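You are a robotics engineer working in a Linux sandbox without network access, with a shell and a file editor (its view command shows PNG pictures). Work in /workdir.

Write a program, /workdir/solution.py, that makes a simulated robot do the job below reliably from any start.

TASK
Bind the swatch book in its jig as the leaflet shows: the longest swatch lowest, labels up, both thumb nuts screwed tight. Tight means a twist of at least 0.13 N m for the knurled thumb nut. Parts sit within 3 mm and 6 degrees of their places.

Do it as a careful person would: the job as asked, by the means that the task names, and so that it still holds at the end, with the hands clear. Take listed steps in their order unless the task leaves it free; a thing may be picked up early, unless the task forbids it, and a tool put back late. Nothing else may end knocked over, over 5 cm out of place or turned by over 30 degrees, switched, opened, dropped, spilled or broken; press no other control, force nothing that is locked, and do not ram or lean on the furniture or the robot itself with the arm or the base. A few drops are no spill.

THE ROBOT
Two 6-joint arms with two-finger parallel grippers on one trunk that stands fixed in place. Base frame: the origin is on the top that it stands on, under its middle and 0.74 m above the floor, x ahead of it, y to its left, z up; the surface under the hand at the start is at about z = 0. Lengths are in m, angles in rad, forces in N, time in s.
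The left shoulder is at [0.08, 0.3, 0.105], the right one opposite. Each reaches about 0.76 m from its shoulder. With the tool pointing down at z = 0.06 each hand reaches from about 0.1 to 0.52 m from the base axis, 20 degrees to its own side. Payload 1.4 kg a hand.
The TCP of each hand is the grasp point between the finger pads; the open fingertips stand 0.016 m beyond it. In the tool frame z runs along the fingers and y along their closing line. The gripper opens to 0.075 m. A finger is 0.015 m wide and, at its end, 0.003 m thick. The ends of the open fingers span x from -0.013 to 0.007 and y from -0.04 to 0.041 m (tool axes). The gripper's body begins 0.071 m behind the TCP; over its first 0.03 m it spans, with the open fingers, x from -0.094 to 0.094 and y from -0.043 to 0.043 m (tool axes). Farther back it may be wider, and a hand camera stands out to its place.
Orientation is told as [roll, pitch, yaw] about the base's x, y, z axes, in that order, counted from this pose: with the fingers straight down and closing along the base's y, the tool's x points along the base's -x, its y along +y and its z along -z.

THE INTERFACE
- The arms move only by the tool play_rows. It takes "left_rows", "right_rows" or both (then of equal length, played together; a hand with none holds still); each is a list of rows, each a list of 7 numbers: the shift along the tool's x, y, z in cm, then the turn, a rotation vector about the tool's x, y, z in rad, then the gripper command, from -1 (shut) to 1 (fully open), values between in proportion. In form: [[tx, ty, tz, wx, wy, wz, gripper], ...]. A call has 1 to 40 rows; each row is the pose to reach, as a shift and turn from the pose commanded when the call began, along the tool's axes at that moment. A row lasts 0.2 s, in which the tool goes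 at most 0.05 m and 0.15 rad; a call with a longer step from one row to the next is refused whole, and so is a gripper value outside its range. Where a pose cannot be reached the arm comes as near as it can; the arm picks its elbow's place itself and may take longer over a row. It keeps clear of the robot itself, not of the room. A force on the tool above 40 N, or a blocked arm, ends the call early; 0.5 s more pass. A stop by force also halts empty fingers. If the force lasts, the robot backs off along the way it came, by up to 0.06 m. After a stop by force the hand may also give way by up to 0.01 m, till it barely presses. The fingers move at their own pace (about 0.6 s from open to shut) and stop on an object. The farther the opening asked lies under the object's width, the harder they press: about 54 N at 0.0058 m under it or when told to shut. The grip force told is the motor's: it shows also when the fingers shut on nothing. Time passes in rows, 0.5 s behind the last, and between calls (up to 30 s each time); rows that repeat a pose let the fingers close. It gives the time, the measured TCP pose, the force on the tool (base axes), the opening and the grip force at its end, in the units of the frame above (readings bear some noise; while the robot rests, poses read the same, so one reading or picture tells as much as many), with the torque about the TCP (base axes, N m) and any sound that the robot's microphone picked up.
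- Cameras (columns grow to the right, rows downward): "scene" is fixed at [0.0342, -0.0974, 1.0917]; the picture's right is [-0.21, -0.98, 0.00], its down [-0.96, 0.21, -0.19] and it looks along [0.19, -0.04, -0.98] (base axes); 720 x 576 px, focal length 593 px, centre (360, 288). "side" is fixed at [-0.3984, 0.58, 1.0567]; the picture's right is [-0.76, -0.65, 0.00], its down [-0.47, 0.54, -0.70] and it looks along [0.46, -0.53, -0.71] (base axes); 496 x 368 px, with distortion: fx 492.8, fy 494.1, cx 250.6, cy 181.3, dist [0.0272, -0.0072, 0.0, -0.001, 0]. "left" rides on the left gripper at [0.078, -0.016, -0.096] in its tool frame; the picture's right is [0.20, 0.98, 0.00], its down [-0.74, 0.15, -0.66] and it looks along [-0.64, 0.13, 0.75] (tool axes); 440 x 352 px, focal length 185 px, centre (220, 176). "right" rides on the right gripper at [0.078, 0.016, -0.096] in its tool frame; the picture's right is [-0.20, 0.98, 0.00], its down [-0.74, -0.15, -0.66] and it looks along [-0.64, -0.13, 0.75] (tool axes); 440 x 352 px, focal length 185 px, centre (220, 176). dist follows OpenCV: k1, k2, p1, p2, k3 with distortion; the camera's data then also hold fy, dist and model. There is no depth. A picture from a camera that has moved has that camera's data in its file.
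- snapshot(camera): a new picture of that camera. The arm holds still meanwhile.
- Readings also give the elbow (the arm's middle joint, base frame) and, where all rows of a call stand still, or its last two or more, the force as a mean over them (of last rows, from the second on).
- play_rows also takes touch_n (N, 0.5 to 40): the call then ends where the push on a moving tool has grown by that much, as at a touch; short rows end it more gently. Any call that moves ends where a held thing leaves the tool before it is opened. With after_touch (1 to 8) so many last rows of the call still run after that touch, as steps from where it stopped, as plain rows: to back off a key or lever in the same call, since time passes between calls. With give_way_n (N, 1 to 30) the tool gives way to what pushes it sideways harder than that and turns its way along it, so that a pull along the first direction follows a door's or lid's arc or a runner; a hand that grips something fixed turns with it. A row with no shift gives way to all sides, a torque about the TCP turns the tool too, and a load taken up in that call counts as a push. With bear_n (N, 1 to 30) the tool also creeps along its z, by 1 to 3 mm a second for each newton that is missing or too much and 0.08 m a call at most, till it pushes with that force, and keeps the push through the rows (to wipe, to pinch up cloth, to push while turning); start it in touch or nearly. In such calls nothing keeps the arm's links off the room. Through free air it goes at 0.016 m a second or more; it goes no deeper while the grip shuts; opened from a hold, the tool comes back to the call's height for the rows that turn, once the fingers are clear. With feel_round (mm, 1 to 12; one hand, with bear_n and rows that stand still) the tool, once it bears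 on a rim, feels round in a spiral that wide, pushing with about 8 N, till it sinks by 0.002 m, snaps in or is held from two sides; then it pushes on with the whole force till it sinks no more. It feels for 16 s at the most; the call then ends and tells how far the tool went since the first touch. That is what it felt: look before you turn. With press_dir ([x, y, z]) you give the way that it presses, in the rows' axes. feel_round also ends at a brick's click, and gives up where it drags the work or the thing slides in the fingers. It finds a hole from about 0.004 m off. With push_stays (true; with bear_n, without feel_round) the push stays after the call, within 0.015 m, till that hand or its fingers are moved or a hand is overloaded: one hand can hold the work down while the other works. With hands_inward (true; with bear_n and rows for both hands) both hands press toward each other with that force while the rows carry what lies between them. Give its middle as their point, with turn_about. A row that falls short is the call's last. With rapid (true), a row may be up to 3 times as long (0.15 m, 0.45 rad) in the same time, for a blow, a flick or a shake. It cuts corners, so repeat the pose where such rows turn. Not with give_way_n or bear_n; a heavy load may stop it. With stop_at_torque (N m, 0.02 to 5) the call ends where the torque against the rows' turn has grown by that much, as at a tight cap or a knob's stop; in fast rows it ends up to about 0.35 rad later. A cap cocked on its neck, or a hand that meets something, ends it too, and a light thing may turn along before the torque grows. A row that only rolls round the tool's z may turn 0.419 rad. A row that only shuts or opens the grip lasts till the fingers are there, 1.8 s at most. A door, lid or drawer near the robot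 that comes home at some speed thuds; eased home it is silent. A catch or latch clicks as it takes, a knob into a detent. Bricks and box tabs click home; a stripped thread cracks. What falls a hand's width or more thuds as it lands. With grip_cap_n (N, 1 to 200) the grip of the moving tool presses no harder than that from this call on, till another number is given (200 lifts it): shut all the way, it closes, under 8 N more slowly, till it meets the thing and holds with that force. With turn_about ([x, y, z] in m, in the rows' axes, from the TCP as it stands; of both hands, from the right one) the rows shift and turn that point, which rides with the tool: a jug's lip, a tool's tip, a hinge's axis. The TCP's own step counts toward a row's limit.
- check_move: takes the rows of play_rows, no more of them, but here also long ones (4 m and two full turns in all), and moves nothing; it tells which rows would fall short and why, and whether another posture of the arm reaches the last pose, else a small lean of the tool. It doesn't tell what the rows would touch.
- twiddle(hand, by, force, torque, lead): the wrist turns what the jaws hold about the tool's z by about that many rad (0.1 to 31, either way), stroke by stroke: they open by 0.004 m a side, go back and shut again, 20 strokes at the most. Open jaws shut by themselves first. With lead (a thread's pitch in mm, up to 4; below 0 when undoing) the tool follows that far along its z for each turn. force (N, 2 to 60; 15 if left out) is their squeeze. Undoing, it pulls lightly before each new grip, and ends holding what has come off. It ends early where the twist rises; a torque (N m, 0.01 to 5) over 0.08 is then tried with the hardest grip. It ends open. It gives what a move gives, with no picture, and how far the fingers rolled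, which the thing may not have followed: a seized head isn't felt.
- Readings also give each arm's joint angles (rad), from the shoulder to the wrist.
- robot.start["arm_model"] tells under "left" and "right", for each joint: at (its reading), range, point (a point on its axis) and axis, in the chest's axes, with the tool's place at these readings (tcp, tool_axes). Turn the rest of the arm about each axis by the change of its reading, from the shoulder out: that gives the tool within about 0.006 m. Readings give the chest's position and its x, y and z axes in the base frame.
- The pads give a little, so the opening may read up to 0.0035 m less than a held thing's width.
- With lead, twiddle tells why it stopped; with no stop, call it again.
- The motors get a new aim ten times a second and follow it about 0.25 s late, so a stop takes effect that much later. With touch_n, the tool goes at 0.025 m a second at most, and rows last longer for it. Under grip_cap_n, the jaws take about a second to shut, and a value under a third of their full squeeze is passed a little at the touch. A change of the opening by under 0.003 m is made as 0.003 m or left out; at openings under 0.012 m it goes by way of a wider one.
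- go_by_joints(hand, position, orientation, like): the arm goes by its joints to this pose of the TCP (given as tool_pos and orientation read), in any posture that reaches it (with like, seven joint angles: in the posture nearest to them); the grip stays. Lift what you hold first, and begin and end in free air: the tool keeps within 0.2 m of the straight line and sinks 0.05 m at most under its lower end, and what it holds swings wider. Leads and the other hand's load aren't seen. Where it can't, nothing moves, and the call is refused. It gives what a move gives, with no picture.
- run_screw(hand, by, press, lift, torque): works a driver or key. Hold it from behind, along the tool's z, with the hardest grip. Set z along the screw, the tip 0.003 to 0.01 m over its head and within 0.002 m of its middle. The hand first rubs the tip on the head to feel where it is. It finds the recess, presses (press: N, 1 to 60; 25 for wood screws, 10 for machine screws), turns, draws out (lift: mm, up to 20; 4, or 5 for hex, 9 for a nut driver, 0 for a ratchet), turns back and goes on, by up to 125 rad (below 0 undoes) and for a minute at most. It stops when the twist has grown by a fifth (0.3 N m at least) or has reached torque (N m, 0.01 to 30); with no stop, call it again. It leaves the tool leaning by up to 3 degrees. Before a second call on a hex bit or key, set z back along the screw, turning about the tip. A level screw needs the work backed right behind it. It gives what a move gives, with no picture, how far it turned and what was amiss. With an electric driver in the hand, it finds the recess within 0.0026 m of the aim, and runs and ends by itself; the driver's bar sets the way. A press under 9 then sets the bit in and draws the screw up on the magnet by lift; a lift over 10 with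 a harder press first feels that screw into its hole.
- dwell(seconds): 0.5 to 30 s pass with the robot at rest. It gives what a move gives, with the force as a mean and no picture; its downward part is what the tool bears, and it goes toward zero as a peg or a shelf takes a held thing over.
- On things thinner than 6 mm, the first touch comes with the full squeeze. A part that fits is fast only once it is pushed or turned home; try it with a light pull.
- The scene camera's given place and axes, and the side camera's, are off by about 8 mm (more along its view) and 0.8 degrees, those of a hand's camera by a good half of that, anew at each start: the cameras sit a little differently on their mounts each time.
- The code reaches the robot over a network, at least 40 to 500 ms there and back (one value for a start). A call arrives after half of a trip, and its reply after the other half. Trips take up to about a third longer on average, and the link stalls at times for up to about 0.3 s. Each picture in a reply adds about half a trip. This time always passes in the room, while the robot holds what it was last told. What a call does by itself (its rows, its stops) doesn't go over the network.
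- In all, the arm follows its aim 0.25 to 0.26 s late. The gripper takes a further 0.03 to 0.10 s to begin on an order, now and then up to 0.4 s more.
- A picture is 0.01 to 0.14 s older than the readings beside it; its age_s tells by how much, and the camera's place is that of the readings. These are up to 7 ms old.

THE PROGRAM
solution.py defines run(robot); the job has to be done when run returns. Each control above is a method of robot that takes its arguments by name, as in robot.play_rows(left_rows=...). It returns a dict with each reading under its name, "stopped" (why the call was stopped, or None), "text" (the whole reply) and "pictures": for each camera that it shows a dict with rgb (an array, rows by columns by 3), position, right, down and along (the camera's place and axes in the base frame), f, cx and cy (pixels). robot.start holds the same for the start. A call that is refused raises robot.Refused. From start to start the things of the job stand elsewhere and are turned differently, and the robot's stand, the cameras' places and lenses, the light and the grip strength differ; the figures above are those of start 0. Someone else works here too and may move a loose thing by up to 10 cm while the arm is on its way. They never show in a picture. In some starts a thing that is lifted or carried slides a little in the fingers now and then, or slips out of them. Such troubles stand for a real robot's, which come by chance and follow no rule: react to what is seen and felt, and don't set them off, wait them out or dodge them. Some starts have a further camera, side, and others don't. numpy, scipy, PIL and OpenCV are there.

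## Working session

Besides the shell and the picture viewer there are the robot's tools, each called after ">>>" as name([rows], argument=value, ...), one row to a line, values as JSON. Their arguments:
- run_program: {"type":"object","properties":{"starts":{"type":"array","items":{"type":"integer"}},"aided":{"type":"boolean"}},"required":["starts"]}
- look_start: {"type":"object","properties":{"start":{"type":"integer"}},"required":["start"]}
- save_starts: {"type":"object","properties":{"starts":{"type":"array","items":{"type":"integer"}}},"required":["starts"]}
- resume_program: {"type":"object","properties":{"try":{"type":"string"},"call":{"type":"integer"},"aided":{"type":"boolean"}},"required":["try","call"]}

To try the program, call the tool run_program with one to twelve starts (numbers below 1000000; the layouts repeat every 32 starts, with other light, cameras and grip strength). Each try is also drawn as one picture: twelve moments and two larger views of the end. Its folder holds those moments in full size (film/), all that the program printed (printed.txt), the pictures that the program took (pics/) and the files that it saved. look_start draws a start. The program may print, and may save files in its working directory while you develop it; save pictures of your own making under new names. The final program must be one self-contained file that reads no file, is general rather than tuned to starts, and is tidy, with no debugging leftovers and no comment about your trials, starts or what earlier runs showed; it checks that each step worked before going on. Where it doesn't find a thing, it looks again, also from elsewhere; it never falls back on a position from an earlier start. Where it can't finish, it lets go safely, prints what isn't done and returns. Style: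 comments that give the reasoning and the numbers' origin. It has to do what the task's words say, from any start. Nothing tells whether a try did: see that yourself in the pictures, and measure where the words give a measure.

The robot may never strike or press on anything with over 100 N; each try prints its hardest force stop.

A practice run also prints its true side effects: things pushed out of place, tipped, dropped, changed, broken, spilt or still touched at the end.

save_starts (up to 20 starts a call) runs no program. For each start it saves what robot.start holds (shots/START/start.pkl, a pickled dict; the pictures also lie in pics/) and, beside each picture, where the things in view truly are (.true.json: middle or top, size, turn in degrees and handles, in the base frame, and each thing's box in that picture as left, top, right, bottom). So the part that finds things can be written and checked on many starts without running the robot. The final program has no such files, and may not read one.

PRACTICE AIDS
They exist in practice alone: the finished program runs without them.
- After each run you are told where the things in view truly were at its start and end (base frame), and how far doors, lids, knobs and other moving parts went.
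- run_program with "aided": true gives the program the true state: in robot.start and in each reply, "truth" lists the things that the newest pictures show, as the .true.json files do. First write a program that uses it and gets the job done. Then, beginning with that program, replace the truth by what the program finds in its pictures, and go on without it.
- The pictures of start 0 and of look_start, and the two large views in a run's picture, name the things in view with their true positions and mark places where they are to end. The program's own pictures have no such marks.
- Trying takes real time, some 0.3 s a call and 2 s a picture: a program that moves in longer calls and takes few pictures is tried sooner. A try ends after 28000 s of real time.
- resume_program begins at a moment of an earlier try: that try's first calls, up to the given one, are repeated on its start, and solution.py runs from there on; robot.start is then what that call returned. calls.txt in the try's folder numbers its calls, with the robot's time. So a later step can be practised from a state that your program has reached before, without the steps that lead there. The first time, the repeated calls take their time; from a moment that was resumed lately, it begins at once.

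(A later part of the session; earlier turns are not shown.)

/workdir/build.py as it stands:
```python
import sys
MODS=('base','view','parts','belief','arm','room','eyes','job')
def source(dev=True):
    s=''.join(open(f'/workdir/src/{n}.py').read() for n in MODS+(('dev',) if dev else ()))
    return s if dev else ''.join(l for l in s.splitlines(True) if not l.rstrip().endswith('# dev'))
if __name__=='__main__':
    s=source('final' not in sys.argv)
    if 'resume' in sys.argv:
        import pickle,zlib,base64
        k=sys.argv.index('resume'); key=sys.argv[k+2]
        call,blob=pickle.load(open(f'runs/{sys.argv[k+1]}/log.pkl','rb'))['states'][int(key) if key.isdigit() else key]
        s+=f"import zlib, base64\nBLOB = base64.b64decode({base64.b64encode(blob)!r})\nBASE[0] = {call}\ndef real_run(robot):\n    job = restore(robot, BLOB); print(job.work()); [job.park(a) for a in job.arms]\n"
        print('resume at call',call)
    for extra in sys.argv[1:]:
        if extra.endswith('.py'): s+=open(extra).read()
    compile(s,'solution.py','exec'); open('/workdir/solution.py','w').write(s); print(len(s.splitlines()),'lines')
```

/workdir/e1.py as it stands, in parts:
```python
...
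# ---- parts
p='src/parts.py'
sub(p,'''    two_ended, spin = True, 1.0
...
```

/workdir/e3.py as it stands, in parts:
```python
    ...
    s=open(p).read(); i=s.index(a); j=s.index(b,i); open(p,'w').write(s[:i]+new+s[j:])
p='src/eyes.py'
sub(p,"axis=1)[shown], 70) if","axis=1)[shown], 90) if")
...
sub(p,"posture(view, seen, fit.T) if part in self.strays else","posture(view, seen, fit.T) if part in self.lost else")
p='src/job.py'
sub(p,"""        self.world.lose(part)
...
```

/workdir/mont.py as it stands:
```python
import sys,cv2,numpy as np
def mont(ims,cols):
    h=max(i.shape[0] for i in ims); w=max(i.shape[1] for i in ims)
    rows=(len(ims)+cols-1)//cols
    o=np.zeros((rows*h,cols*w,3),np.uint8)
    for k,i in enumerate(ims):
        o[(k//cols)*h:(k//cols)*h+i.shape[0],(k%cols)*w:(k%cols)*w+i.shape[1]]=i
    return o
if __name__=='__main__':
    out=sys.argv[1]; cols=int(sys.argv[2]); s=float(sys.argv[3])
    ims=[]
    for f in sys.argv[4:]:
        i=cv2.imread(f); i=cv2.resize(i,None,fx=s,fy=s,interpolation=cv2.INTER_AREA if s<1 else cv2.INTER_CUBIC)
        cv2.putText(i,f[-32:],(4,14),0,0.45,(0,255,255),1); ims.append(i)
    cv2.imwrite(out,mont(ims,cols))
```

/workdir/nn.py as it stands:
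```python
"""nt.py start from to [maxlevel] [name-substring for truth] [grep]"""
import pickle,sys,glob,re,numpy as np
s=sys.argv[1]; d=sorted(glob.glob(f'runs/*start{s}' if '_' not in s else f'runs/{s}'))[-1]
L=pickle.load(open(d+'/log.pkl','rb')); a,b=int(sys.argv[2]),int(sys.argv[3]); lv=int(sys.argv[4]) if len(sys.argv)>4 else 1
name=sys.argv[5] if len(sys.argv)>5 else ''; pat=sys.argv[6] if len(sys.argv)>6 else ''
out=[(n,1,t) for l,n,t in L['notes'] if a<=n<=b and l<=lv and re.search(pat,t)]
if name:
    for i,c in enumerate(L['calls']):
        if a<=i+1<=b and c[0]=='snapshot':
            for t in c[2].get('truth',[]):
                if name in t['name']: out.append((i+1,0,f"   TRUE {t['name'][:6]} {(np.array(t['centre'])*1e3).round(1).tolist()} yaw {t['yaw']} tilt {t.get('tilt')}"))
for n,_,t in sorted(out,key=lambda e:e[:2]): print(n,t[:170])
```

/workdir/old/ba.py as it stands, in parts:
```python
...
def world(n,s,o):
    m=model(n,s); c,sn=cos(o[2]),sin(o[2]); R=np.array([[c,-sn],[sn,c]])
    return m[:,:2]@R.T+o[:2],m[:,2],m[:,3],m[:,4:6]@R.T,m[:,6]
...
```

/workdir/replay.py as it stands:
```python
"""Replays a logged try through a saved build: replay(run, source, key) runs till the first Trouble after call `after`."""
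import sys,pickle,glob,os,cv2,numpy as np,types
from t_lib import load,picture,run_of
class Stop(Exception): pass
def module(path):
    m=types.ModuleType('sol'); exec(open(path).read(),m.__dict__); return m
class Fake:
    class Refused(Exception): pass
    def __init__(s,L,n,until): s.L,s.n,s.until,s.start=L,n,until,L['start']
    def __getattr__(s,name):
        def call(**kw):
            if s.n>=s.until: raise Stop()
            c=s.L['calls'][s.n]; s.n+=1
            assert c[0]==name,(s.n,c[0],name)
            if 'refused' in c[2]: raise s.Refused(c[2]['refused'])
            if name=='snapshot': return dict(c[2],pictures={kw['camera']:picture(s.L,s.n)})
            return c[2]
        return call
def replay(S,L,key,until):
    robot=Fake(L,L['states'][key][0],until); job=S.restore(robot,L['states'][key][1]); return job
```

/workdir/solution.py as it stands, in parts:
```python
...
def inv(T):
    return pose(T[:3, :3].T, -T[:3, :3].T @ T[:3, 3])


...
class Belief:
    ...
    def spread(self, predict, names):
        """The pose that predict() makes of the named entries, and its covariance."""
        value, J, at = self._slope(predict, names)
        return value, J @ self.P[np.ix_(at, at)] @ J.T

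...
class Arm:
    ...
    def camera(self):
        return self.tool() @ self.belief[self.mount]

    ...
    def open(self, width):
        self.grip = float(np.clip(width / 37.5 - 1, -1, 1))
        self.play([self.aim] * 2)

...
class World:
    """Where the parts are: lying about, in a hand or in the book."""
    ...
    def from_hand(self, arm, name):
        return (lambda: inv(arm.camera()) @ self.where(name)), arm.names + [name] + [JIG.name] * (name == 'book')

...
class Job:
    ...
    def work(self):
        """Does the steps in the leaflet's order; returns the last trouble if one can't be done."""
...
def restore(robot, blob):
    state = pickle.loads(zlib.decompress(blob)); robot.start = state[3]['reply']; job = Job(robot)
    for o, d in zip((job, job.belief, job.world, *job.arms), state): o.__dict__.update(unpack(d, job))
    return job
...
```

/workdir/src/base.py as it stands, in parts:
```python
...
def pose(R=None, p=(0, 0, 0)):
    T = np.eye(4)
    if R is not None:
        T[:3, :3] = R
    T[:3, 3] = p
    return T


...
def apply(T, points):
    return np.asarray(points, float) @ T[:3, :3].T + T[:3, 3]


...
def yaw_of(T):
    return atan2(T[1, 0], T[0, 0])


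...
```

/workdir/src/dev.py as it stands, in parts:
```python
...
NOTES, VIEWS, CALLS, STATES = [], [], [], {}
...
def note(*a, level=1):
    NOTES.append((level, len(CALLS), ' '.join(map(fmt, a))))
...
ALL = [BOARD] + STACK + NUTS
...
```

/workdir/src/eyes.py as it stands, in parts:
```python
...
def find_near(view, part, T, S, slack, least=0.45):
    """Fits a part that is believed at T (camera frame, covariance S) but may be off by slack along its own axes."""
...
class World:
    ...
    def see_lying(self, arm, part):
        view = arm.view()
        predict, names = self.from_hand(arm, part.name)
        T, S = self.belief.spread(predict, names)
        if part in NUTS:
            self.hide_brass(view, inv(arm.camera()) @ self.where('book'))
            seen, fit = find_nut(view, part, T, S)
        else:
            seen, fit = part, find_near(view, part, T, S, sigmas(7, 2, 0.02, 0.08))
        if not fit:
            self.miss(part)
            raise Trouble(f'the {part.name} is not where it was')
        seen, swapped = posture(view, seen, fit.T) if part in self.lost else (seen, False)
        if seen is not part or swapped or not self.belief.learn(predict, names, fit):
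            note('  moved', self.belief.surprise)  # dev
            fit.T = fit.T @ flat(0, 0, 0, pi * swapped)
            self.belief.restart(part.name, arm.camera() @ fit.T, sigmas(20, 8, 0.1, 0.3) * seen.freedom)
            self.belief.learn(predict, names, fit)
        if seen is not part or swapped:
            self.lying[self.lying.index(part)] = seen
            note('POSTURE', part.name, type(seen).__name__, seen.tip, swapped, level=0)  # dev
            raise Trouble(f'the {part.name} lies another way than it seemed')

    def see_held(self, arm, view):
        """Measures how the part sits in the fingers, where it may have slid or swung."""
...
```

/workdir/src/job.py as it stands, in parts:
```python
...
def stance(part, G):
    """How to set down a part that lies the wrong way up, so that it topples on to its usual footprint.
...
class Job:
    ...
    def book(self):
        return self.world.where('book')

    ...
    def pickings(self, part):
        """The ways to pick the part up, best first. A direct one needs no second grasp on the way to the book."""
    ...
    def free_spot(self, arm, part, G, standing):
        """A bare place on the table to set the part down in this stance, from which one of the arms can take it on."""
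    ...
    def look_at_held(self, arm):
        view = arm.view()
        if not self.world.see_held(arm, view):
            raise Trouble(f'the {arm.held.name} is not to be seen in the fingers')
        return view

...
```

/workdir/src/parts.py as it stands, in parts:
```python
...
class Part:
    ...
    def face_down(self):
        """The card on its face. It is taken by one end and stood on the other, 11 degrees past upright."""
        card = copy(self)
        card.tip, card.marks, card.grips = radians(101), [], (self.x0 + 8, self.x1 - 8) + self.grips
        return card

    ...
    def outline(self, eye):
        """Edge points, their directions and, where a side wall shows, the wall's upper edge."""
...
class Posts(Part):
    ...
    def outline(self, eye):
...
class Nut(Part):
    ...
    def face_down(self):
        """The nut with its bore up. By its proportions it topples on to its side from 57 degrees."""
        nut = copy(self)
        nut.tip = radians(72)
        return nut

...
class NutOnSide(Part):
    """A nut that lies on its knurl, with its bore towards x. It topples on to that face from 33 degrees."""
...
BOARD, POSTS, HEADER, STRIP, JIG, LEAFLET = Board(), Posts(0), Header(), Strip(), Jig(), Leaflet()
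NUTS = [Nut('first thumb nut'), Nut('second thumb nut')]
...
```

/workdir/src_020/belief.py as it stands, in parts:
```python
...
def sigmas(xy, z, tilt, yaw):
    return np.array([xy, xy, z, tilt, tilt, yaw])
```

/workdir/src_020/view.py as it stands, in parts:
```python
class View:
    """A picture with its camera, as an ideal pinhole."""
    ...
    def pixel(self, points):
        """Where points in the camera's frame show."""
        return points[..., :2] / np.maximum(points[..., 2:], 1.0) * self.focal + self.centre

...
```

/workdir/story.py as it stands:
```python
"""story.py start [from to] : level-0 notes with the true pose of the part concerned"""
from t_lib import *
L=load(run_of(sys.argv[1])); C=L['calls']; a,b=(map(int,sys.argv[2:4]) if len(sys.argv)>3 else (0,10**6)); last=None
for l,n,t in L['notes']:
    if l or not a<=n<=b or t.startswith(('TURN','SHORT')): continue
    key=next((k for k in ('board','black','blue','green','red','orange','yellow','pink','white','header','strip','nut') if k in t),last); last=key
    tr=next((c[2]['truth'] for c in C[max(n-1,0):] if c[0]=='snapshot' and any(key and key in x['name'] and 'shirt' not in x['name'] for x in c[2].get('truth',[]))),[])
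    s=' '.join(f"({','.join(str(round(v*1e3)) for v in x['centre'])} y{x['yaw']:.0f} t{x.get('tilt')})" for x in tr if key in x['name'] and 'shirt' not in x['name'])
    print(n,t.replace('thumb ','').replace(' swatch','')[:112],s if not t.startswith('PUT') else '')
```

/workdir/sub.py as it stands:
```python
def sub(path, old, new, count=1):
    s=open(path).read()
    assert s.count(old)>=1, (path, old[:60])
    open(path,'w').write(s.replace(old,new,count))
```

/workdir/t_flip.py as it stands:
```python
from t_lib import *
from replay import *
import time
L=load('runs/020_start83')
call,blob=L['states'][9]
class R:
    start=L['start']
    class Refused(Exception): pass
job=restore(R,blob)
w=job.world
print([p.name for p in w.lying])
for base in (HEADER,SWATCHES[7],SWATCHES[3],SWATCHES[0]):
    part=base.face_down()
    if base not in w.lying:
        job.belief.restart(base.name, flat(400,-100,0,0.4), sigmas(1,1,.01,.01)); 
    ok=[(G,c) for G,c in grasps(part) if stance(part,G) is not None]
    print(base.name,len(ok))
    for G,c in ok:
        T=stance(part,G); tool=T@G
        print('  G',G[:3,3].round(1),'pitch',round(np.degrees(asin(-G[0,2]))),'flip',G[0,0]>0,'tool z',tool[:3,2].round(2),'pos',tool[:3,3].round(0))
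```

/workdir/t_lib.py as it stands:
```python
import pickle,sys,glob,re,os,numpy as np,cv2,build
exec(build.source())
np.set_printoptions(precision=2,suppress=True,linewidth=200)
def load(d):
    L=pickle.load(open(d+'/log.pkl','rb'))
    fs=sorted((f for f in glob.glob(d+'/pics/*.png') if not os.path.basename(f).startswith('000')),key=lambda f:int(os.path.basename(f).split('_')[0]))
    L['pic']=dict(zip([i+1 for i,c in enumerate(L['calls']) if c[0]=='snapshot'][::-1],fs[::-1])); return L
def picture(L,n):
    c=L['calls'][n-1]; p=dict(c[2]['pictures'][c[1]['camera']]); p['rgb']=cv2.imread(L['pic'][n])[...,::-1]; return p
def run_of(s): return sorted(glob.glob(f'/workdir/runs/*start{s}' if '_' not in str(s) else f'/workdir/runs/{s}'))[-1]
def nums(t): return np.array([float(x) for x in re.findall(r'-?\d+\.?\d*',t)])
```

```bash
cd /workdir && cat > t_tilt.py <<'E'
from t_lib import *
import replay as RP, time
L=load('runs/022_start83')
print([(k,v[0]) for k,v in L['states'].items()][:12])
base=L['states'][9][0]
S=RP.module('solution.py')
got=[]
orig=S.World.see_lying
def spy(self,arm,part):
    view=arm.view; box=[]
    def v():
        x=view(); box.append(x); return x
    arm.view=v
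    pred=self.from_hand(arm,part.name); T,C=self.belief.spread(*pred); cam=arm.camera()
    try: return orig(self,arm,part)
    finally:
        del arm.view; got.append((robot.n,part.name,type(part).__name__,part.tip,box[0],T,C,cam))
S.World.see_lying=spy
oh=S.World.see_held
def spy2(self,arm,view):
    import copy
    T,C=self.belief.spread(lambda: inv(self.belief[arm.mount])@self.belief['held'],[arm.mount,'held'])
    v=copy.deepcopy(view); r=oh(self,arm,view); got.append((robot.n,'held '+arm.held.name,type(arm.held).__name__,r,v,T,C,arm.camera())); return r
S.World.see_held=spy2
robot=RP.Fake(L,0,500); job=S.restore(robot,L['states'][9][1])
try: job.work()
except RP.Stop: pass
except AssertionError as e: print('diverged',e)
pickle.dump([(n,a,b,c,v.__dict__,T,C,cam) for n,a,b,c,v,T,C,cam in got if not v.__dict__.update(trace=[],maps={})],open('got22.pkl','wb'))
print([(g[0],g[1],g[3]) for g in got])
E
time python t_tilt.py
```

```text
[(9, 322), ('t4', 326), ('t5', 327), ('t35', 357), ('t52', 374), ('t69', 391), ('t86', 408), ('t97', 419), ('t108', 430), (10, 469), (11, 513), ('t250', 572)]
diverged (428, 'snapshot', 'play_rows')
[(12, 'header card', 1.7627825445142729), (35, 'header card', 0.0), (52, 'header card', 0.0), (69, 'header card', 0.0), (86, 'header card', 0.0), (97, 'header card', 0.0), (108, 'header card', 0.0), (122, 'header card', 0.0), (124, 'header card', 0.0), (126, 'header card', 0.0), (130, 'held header card', True), (135, 'held header card', True), (140, 'held header card', True), (155, 'binding strip', 0.0), (157, 'binding strip', 0.0), (159, 'binding strip', 0.0), (162, 'binding strip', 0.0), (164, 'binding strip', 0.0), (167, 'binding strip', 0.0), (170, 'held binding strip', True), (175, 'held binding strip', True), (181, 'held binding strip',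 True), (184, 'held binding strip', True), (203, 'first thumb nut', 1.2566370614359172), (205, 'first thumb nut', 1.2566370614359172), (207, 'first thumb nut', 1.2566370614359172), (211, 'held first thumb nut', True), (216, 'held first thumb nut', True), (250, 'first thumb nut', 0.0), (260, 'first thumb nut', 1.0471975511965976), (262, 'first thumb nut', 1.0471975511965976), (264, 'first thumb nut', 1.0471975511965976), (268, 'held first thumb nut', False), (273, 'held first thumb nut', True), (291, 'first thumb nut', 1.0471975511965976), (293, 'first thumb nut', 1.0471975511965976), (295, 'first thumb nut', 1.0471975511965976), (297, 'first thumb nut', 1.0471975511965976), (313, 'first thumb nut', 1.0471975511965976), (315, 'first thumb nut', 1.0471975511965976), (317, 'first thumb nut', 1.0471975511965976), (321, 'held first thumb nut', False), (326, 'held first thumb nut', False), (344, 'first thumb nut', 1.0471975511965976), (346, 'first thumb nut', 1.0471975511965976), (348, 'first thumb nut', 1.0471975511965976), (351, 'held first thumb nut', False), (356, 'held first thumb nut', False), (374, 'first thumb nut', 1.0471975511965976), (376, 'first thumb nut', 1.0471975511965976), (378, 'first thumb nut', 1.0471975511965976), (382, 'held first thumb nut', False), (387, 'held first thumb nut', False), (405, 'first thumb nut', 1.0471975511965976), (415, 'first thumb nut', 1.0471975511965976), (417, 'first thumb nut', 1.0471975511965976), (419, 'first thumb nut', 1.0471975511965976), (423, 'held first thumb nut', True)]
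real	0m46.448s
user	1m3.615s
sys	0m1.238s
```

```bash
cd /workdir && cat > t_tilt2.py <<'E'
from t_lib import *
from mont import mont
import time
G=pickle.load(open('got22.pkl','rb'))
ims=[]
for n,name,cls,c,vd,T,C,cam in G:
    if not (n in (35,52,69,86,97,108) or n in (268,321,351,382,405)): continue
    v=View.__new__(View); v.__dict__.update(vd)
    im=v.rgb.astype(np.uint8)[...,::-1].copy(); im=cv2.resize(im,None,fx=2,fy=2,interpolation=cv2.INTER_CUBIC)
    part=HEADER if 'header' in name else NutOnSide(NUTS[0])
    def draw(T,col):
        pts=part.outline(inv(T)[:3,3])[0]
        for u in v.pixel(apply(T,pts)): cv2.circle(im,tuple(((u+.25)*2).astype(int)),1,col,-1)
    draw(T,(0,0,255))
    if part is HEADER:
        for sl in (sigmas(7,2,.02,.08),sigmas(10,8,.25,.2)):
            t=time.time(); f=find_near(v,part,T,C,sl); print(n,NOTES[-1][2],f is not None,round(time.time()-t,2), None if not f else np.degrees(acos((cam@f.T)[2,2])).round())
        if f: draw(f.T,(0,255,0))
    else:
        f=find_near(v,part,T,C,np.array([3, 0.3, 2, 0.006, 0.06, 0.006])); print(n,NOTES[-1][2])
    u=(v.pixel(T[:3,3])*2).astype(int); u=np.clip(u,[220,170],[660,530])
    im=im[u[1]-170:u[1]+170,u[0]-220:u[0]+220].copy(); cv2.putText(im,str(n),(3,20),0,.6,(0,255,255),2); ims.append(im)
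cv2.imwrite('v/a.png',mont(ims,4))
E
python t_tilt2.py
```

```text
35   find header card score 0.67 0.45 agree 0.32 0.20 off [0.96 1.21 -3.1 -4.3 0.86 -6.6] False 0.11 None
35   find header card score 0.71 0.78 agree 0.33 0.95 off [0.26 0.94 1.97 -54.7 -7.1 -0.18] True 0.1 23.0
52   find header card score 0.66 0.41 agree 0.34 0.28 off [0.11 0.45 -0.44 1.07 -4.3 1.77] False 0.11 None
52   find header card score 0.76 0.80 agree 0.31 0.89 off [2.2 0.65 1.65 -54.1 -8.1 -0.32] True 0.1 23.0
69   find header card score 0.67 0.43 agree 0.35 0.29 off [-1.06 -0.89 3.4 -2.4 5.7 -1.73] False 0.1 None
69   find header card score 0.83 0.83 agree 0.40 0.92 off [1.50 0.65 1.73 -55.5 -6.5 -0.31] True 0.1 23.0
86   find header card score 0.64 0.57 agree 0.43 0.41 off [4.0 2.5 -4.6 3.0 -5.8 1.65] False 0.11 None
86   find header card score 0.73 0.81 agree 0.33 0.92 off [1.58 0.57 1.68 -54.5 -7.6 -0.45] True 0.1 23.0
97   find header card score 0.61 0.34 agree 0.24 0.17 off [-2.9 0.04 -6.5 -0.60 1.40 -1.16] False 0.11 None
97   find header card score 0.67 0.70 agree 0.24 0.91 off [9.9 -1.96 0.16 -57.9 1.78 -1.65] True 0.1 24.0
108   find header card score 0.74 0.60 agree 0.29 0.36 off [7.9 -4.9 -23.4 -26.7 -4.7 -3.4] True 0.1 7.0
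108   find header card score 0.73 0.77 agree 0.26 0.89 off [13.3 -4.2 0.29 -56.4 -0.92 -2.5] True 0.1 24.0
268   find header card score 0.73 0.77 agree 0.26 0.89 off [13.3 -4.2 0.29 -56.4 -0.92 -2.5]
321   find header card score 0.73 0.77 agree 0.26 0.89 off [13.3 -4.2 0.29 -56.4 -0.92 -2.5]
351   find header card score 0.73 0.77 agree 0.26 0.89 off [13.3 -4.2 0.29 -56.4 -0.92 -2.5]
382   find header card score 0.73 0.77 agree 0.26 0.89 off [13.3 -4.2 0.29 -56.4 -0.92 -2.5]
405   find first thumb nut score 0.84 0.82 agree 0.14 1.00 off [-5.2 -1.80 -0.02 -0.00 -2.7 0.25]
```

View /workdir/v/a.png

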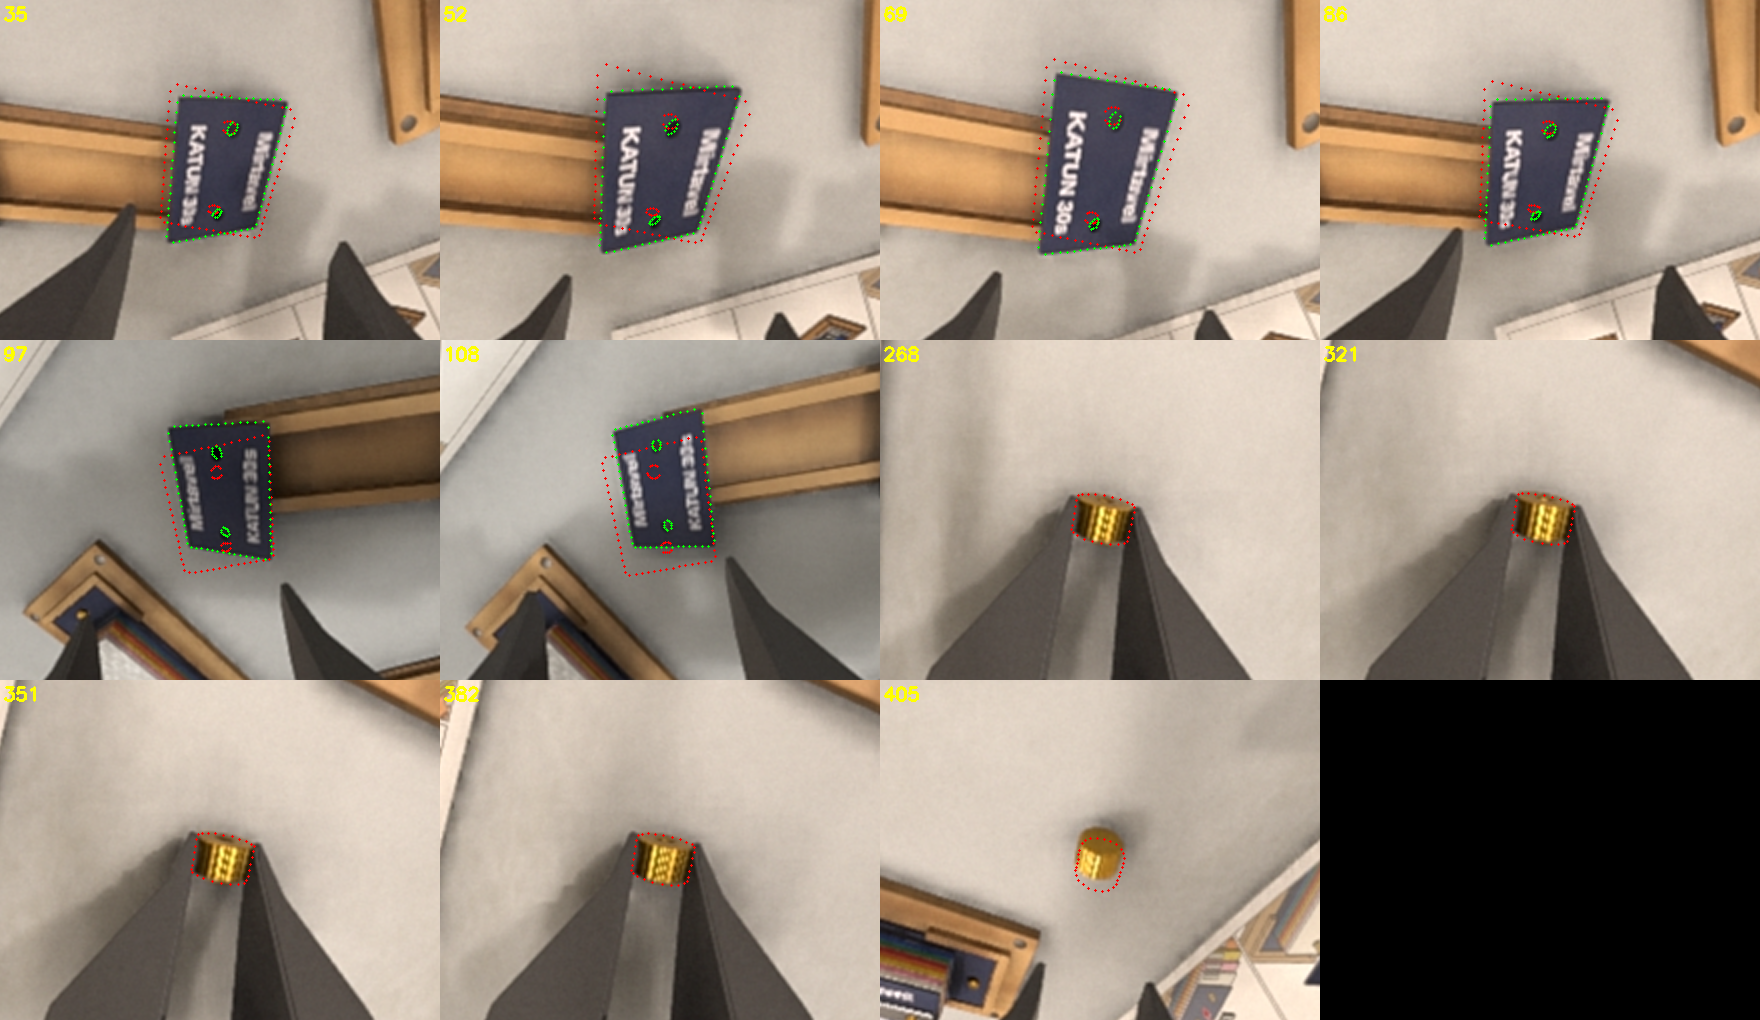

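```bash
cd /workdir && python - <<'E'
from sub import sub
sub('src/parts.py','''"""The card on its face. It is taken by one end and stood on the other, 11 degrees past upright."""
        card = copy(self)
        card.tip, card.marks, card.grips = radians(101), [], (self.x0 + 8, self.x1 - 8) + self.grips''',
'''"""The card on its face. It is taken by one end and stood on the other; it topples from 3 degrees past upright."""
        card = copy(self)
        card.tip, card.marks, card.grips = radians(98), [], (self.x0 + 6, self.x1 - 6) + self.grips''')
sub('src/eyes.py','''            seen, fit = part, find_near(view, part, T, S, sigmas(7, 2, 0.02, 0.08))
''','''            # A card that has fallen may lean on the edge of a rest or of the book.
            slacks = [sigmas(7, 2, 0.02, 0.08)] + [sigmas(10, 8, 0.25, 0.2)] * (part in self.lost)
            fits = [fit for slack in slacks if (fit := find_near(view, part, T, S, slack))]
            seen, fit = part, max(fits, key=lambda fit: fit.agree + 0.1 * (fit is fits[0]), default=None)
''')
sub('src/job.py','''        if not self.world.see_held(arm, view):
            raise''','''        # The fingers hide most of a nut that lies on its side, and tipping a part over needs no exact pose.
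        if not self.world.see_held(arm, view) and not arm.held.tip:
            raise''')
E
sed -i 's/for G,c in ok:/for G,c in ok[:4]:/' t_flip.py; python t_flip.py
cat > x_flip.py <<'E'

FAKED = set()
plain_advance = Job.advance
def advance(self, wanted):
    w = self.world
    if wanted is STRIP: raise SystemExit
    if wanted not in FAKED and wanted in w.lying and wanted not in (BOARD, STRIP):
        FAKED.add(wanted); w.lying[w.lying.index(wanted)] = wanted.face_down(); note('FAKE', wanted.name, level=0)
    return plain_advance(self, wanted)
Job.advance = advance
E
sed -i 's/raise SystemExit/raise RuntimeError("end of test")/' x_flip.py
cat > t_spot.py <<'E'
from t_lib import *
import time
L=load('runs/020_start83')
class R:
    start=L['start']
    class Refused(Exception): pass
for key in (6,7,8,9):
    job=restore(R,L['states'][key][1]); w=job.world
    part=ALL[key].face_down(); w.lying[w.lying.index(part)]=part
    opts=job.pickings(part); print(part.name,[(round(o.cost,1),o.arm.name,o.direct) for o in opts[:8]])
    for way in opts[:4]:
        t=time.time(); st=stance(part,way.grasp) if way.direct else np.eye(4)
        s=job.free_spot(way.arm,part,way.grasp,st); print('  ',way.grasp[:3,3].round(),None if s is None else (s[:2,3],yaw_of(s)),round(time.time()-t,1))
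E
python t_spot.py
```

```text
['header card', 'binding strip', 'first thumb nut', 'second thumb nut']
header card 4
  G [-36.6  -0.   15.2] pitch -36 flip False tool z [-0.88  0.   -0.47] pos [-13.   0.  70.]
  G [36.6 -0.  13.1] pitch 36 flip False tool z [ 0.88  0.   -0.47] pos [15.  0. 70.]
  G [36.6 -0.  15.2] pitch 36 flip True tool z [ 0.88 -0.   -0.47] pos [13.  0. 70.]
  G [-36.6   0.   13.1] pitch -36 flip True tool z [-0.88  0.   -0.47] pos [-15.  -0.  70.]
white swatch 14
  G [-52.5  -0.   15.5] pitch -30 flip False tool z [-0.93  0.   -0.37] pos [-29.   0.  86.]
  G [-56.   -0.   15.5] pitch -30 flip False tool z [-0.93  0.   -0.37] pos [-28.   0.  89.]
  G [35.5 -0.  13.3] pitch 30 flip False tool z [ 0.93  0.   -0.37] pos [14.  0. 86.]
  G [-53.6  -0.   15.2] pitch -36 flip False tool z [-0.88  0.   -0.47] pos [-29.   0.  87.]
red swatch 40
  G [-94.5  -0.   14.3] pitch 0 flip False tool z [-0.99  0.    0.14] pos [-72.   0. 127.]
  G [-96.6  -0.   15.2] pitch -10 flip False tool z [-1.    0.   -0.03] pos [-71.   0. 129.]
  G [31.6 -0.  13. ] pitch 10 flip False tool z [ 1.    0.   -0.03] pos [  8.   0. 130.]
  G [-98.6  -0.   15.6] pitch -20 flip False tool z [-0.98  0.   -0.21] pos [-70.   0. 131.]
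black swatch 68
  G [-130.5   -0.    14.3] pitch 0 flip False tool z [-0.99  0.    0.14] pos [-103.    0.  163.]
  G [29.5 -0.  14.3] pitch 0 flip False tool z [0.99 0.   0.14] pos [  2.   0. 163.]
  G [ 0.  -0.  14.3] pitch 0 flip False tool z [0.99 0.   0.14] pos [  6.   0. 134.]
  G [-132.6   -0.    15.2] pitch -10 flip False tool z [-1.    0.   -0.03] pos [-102.    0.  165.]
yellow swatch [(np.float64(2.0), 'right', True), (np.float64(2.2), 'right', True), (np.float64(2.3), 'left', True), (np.float64(2.3), 'right', True), (np.float64(3.0), 'right', True), (np.float64(3.5), 'right', True), (np.float64(3.8), 'right', True), (np.float64(4.3), 'right', True)]
   [-73.  -0.  15.] None 0.6
   [34. -0. 13.] (array([400., -80.]), 1.0471975511965976) 0.8
   [32. -0. 15.] None 0.6
   [-75.  -0.  16.] (array([ 440., -100.]), -1.3089969389957476) 0.6
pink swatch [(np.float64(2.1), 'left', True), (np.float64(3.0), 'left', True), (np.float64(4.1), 'left', True), (np.float64(4.4), 'left', True), (np.float64(6.2), 'left', False), (np.float64(6.4), 'left', False), (np.float64(6.4), 'left', False), (np.float64(6.5), 'left', False)]
   [34. -0. 13.] (array([ 380., -200.]), -1.3089969389957476) 0.6
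   [36. -0. 13.] (array([120., 560.]), 0.2617993877991494) 0.7
   [37. -0. 13.] (array([120., 560.]), 0.2617993877991494) 0.6
   [ 7. -0. 13.] (array([120., 560.]), 0.2617993877991494) 0.5
white swatch [(np.float64(2.9), 'left', True), (np.float64(3.0), 'right', True), (np.float64(3.8), 'right', True), (np.float64(3.9), 'left', True), (np.float64(6.0), 'left', False), (np.float64(6.0), 'left', False), (np.float64(6.1), 'left', False), (np.float64(6.1), 'left', False)]
   [36. -0. 13.] (array([120., 560.]), 0.2617993877991494) 0.7
   [36. -0. 15.] (array([ 460., -120.]), -0.7853981633974485) 0.6
   [37. -0. 15.] (array([440., -80.]), -0.7853981633974485) 0.7
   [37. -0. 13.] (array([280.,  60.]), -1.832595714594046) 0.7
header card [(np.float64(3.2), 'left', True), (np.float64(3.3), 'right', True), (np.float64(3.3), 'right', True), (np.float64(6.0), 'left', False), (np.float64(6.1), 'right', False), (np.float64(6.1), 'right', False), (np.float64(6.1), 'left', False), (np.float64(6.2), 'right', False)]
   [-37.  -0.  15.] (array([120., 560.]), 3.141592653589793) 0.3
   [-37.  -0.  15.] (array([ 380., -120.]), -1.3089969389957476) 0.5
   [-37.   0.  13.] (array([ 380., -120.]), -1.3089969389957476) 0.6
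   [-30.  -0.  14.] (array([280.,  60.]), -2.094395102393196) 0.3
```

```bash
cd /workdir && python build.py resume 020_start83 8 x_flip.py
```

```text
resume at call 291
2247 lines
```

>>> resume_program(try="020_start83", call=291, aided=true)

```text
start 83: the program ran to its end; ended at 993 s after 229 calls; force stops 0; side effects: none; picture: runs/023_start83/film.png
truly, at the start (base frame, m): back board middle [0.432, 0.4, 0.025], turned -9.0 degrees; black swatch card middle [0.153, -0.065, 0.014], turned -98.0 degrees; blue swatch card middle [0.25, 0.431, 0.014], turned -98.0 degrees; green swatch card middle [0.272, 0.599, 0.014], turned -98.0 degrees; red swatch card middle [0.176, 0.104, 0.014], turned -98.0 degrees; orange swatch card middle [0.261, 0.515, 0.014], turned -98.0 degrees; yellow swatch card middle [0.142, -0.149, 0.014], turned -98.0 degrees; pink swatch card middle [0.238, 0.346, 0.014], turned -98.0 degrees; white swatch card middle [0.317, 0.203, 0.012], turned -53.0 degrees; header card middle [0.382, 0.023, 0.014], turned -124.0 degrees; binding strip middle [0.338, -0.044, 0.014], turned -124.0 degrees; knurled thumb nut middle [0.285, -0.236, 0.007], turned 34.0 degrees; knurled thumb nut middle [0.299, -0.154, 0.007], turned -22.0 degrees; binding leaflet middle [0.601, 0.181, 0.133], turned -93.0 degrees; folded blue t-shirt middle [0.605, -0.26, 0.031], turned 3.0 degrees; folded blue t-shirt middle [0.603, -0.253, 0.01], turned 3.0 degrees
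truly, at the end (base frame, m): back board middle [0.3, 0.2, 0.035], turned -90.0 degrees; black swatch card middle [0.291, 0.201, 0.016], turned -91.0 degrees; blue swatch card middle [0.297, 0.2, 0.02], turned -90.0 degrees; green swatch card middle [0.302, 0.2, 0.024], turned -90.0 degrees; red swatch card middle [0.309, 0.199, 0.028], turned -90.0 degrees; orange swatch card middle [0.315, 0.199, 0.032], turned -90.0 degrees; yellow swatch card middle [0.321, 0.201, 0.036], turned -90.0 degrees; pink swatch card middle [0.326, 0.2, 0.04], turned -90.0 degrees; white swatch card middle [0.334, 0.2, 0.044], turned -90.0 degrees; header card middle [0.341, 0.199, 0.047], turned -90.0 degrees; binding strip middle [0.338, -0.044, 0.014], turned -124.0 degrees; knurled thumb nut middle [0.285, -0.236, 0.007], turned 34.0 degrees; knurled thumb nut middle [0.299, -0.154, 0.007], turned -22.0 degrees; ribbed rest middle [0.363, -0.007, 0.006], turned -124.0 degrees; binding leaflet middle [0.601, 0.181, 0.133], turned -93.0 degrees; ribbed rest middle [0.159, -0.019, 0.006], turned -98.0 degrees
calls 229 troubles 2 ['advance\n    if wanted is STRIP: raise RuntimeError("end of test")\n                        ^^^^^^^^^^^^^^^^^^^^^^^^^^^^^^^^^\nRuntimeError: end of test\n']
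```

```bash
cd /workdir && python story.py 83 | cut -c1-200; python nn.py 83 0 300 1 "" "ink|ends|laid|scene (white|header)"
```

```text
0 FAKE white (294,63,2 y149 t0)
4 PICK white left cost 2.9 G 35.5 30.0 slant False tip True spot [380.0 400.0 1.57] (294,63,2 y149 t0)
37 PICK white left cost 0.10 G 0.00 -0.00 flip False (391,382,2 y0 t180)
45 POSTURE white Swatch 1.71 False (391,382,2 y0 t180)
45 TROUBLE the white lies another way than it seemed (391,382,2 y0 t180)
51 PICK white left cost 2.4 G -52.5 30.0 slant False tip True spot [420.0 540.0 -1.31] (391,382,2 y0 t180)
84 PICK white left cost 0.10 G 0.00 -0.00 flip False (428,541,2 y16 t0)
109 PUT white [2.2 -0.83 4.8 0.15 -0.15 0.25] 
114 FAKE header card (382,23,14 y-124 t0)
118 PICK header card left cost 3.2 G -36.6 36.0 slant False tip True spot [400.0 420.0 -1.57] (382,23,14 y-124 t0)
150 PICK header card left cost 0.11 G 0.00 -0.00 flip False (411,413,2 y-180 t180)
156 POSTURE header card Header 1.71 False (411,413,2 y-180 t180)
156 TROUBLE the header card lies another way than it seemed (411,413,2 y-180 t180)
160 PICK header card left cost 3.7 G 36.6 36.0 slant False tip True spot [480.0 500.0 -0.79] (411,413,2 y-180 t180)
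192 PICK header card left cost 0.29 G 0.00 -0.00 flip False (488,497,2 y-134 t0)
224 PUT header card [-0.90 -0.69 -0.40 0.08 0.81 0.12] 
229 CRASH Traceback (most recent call last):
  File "solution.py", line 2225, in run
    try: real_run(Recorder(robo (341,199,47 y-90 t0)
29   laid [377.2 401.2 -0.73] depth 4.5
37 scene white swatch 0.90 [380.9 376.4 8.0] -1.57 in sight 1.00
45   ink 0.07
76   laid [418.5 541.5 -2.3] depth 8.8
84 scene white swatch 0.90 [417.6 551.3 8.0] 1.83 in sight 1.00
92   ink 0.26
94   ink 0.24
142   laid [398.1 421.8 -2.3] depth 8.6
150 scene header card 0.92 [401.9 416.0 8.0] 1.56 in sight 1.00
156   ink 0.03
184   laid [479.2 499.2 -1.00] depth 4.6
192 scene header card 0.92 [479.1 498.7 8.0] 2.4 in sight 1.00
198   ink 0.91
198   ends 0.82 0.04
200   ink 0.98
200   ends 0.91 0.05
202   ink 0.97
202   ends 0.90 0.05
207   ink 0.98
207   ends 0.92 0.06
```

```bash
cd /workdir && python build.py && cp solution.py sol_024.py && rm -rf src_024 && cp -r src src_024
```

```text
2232 lines
```

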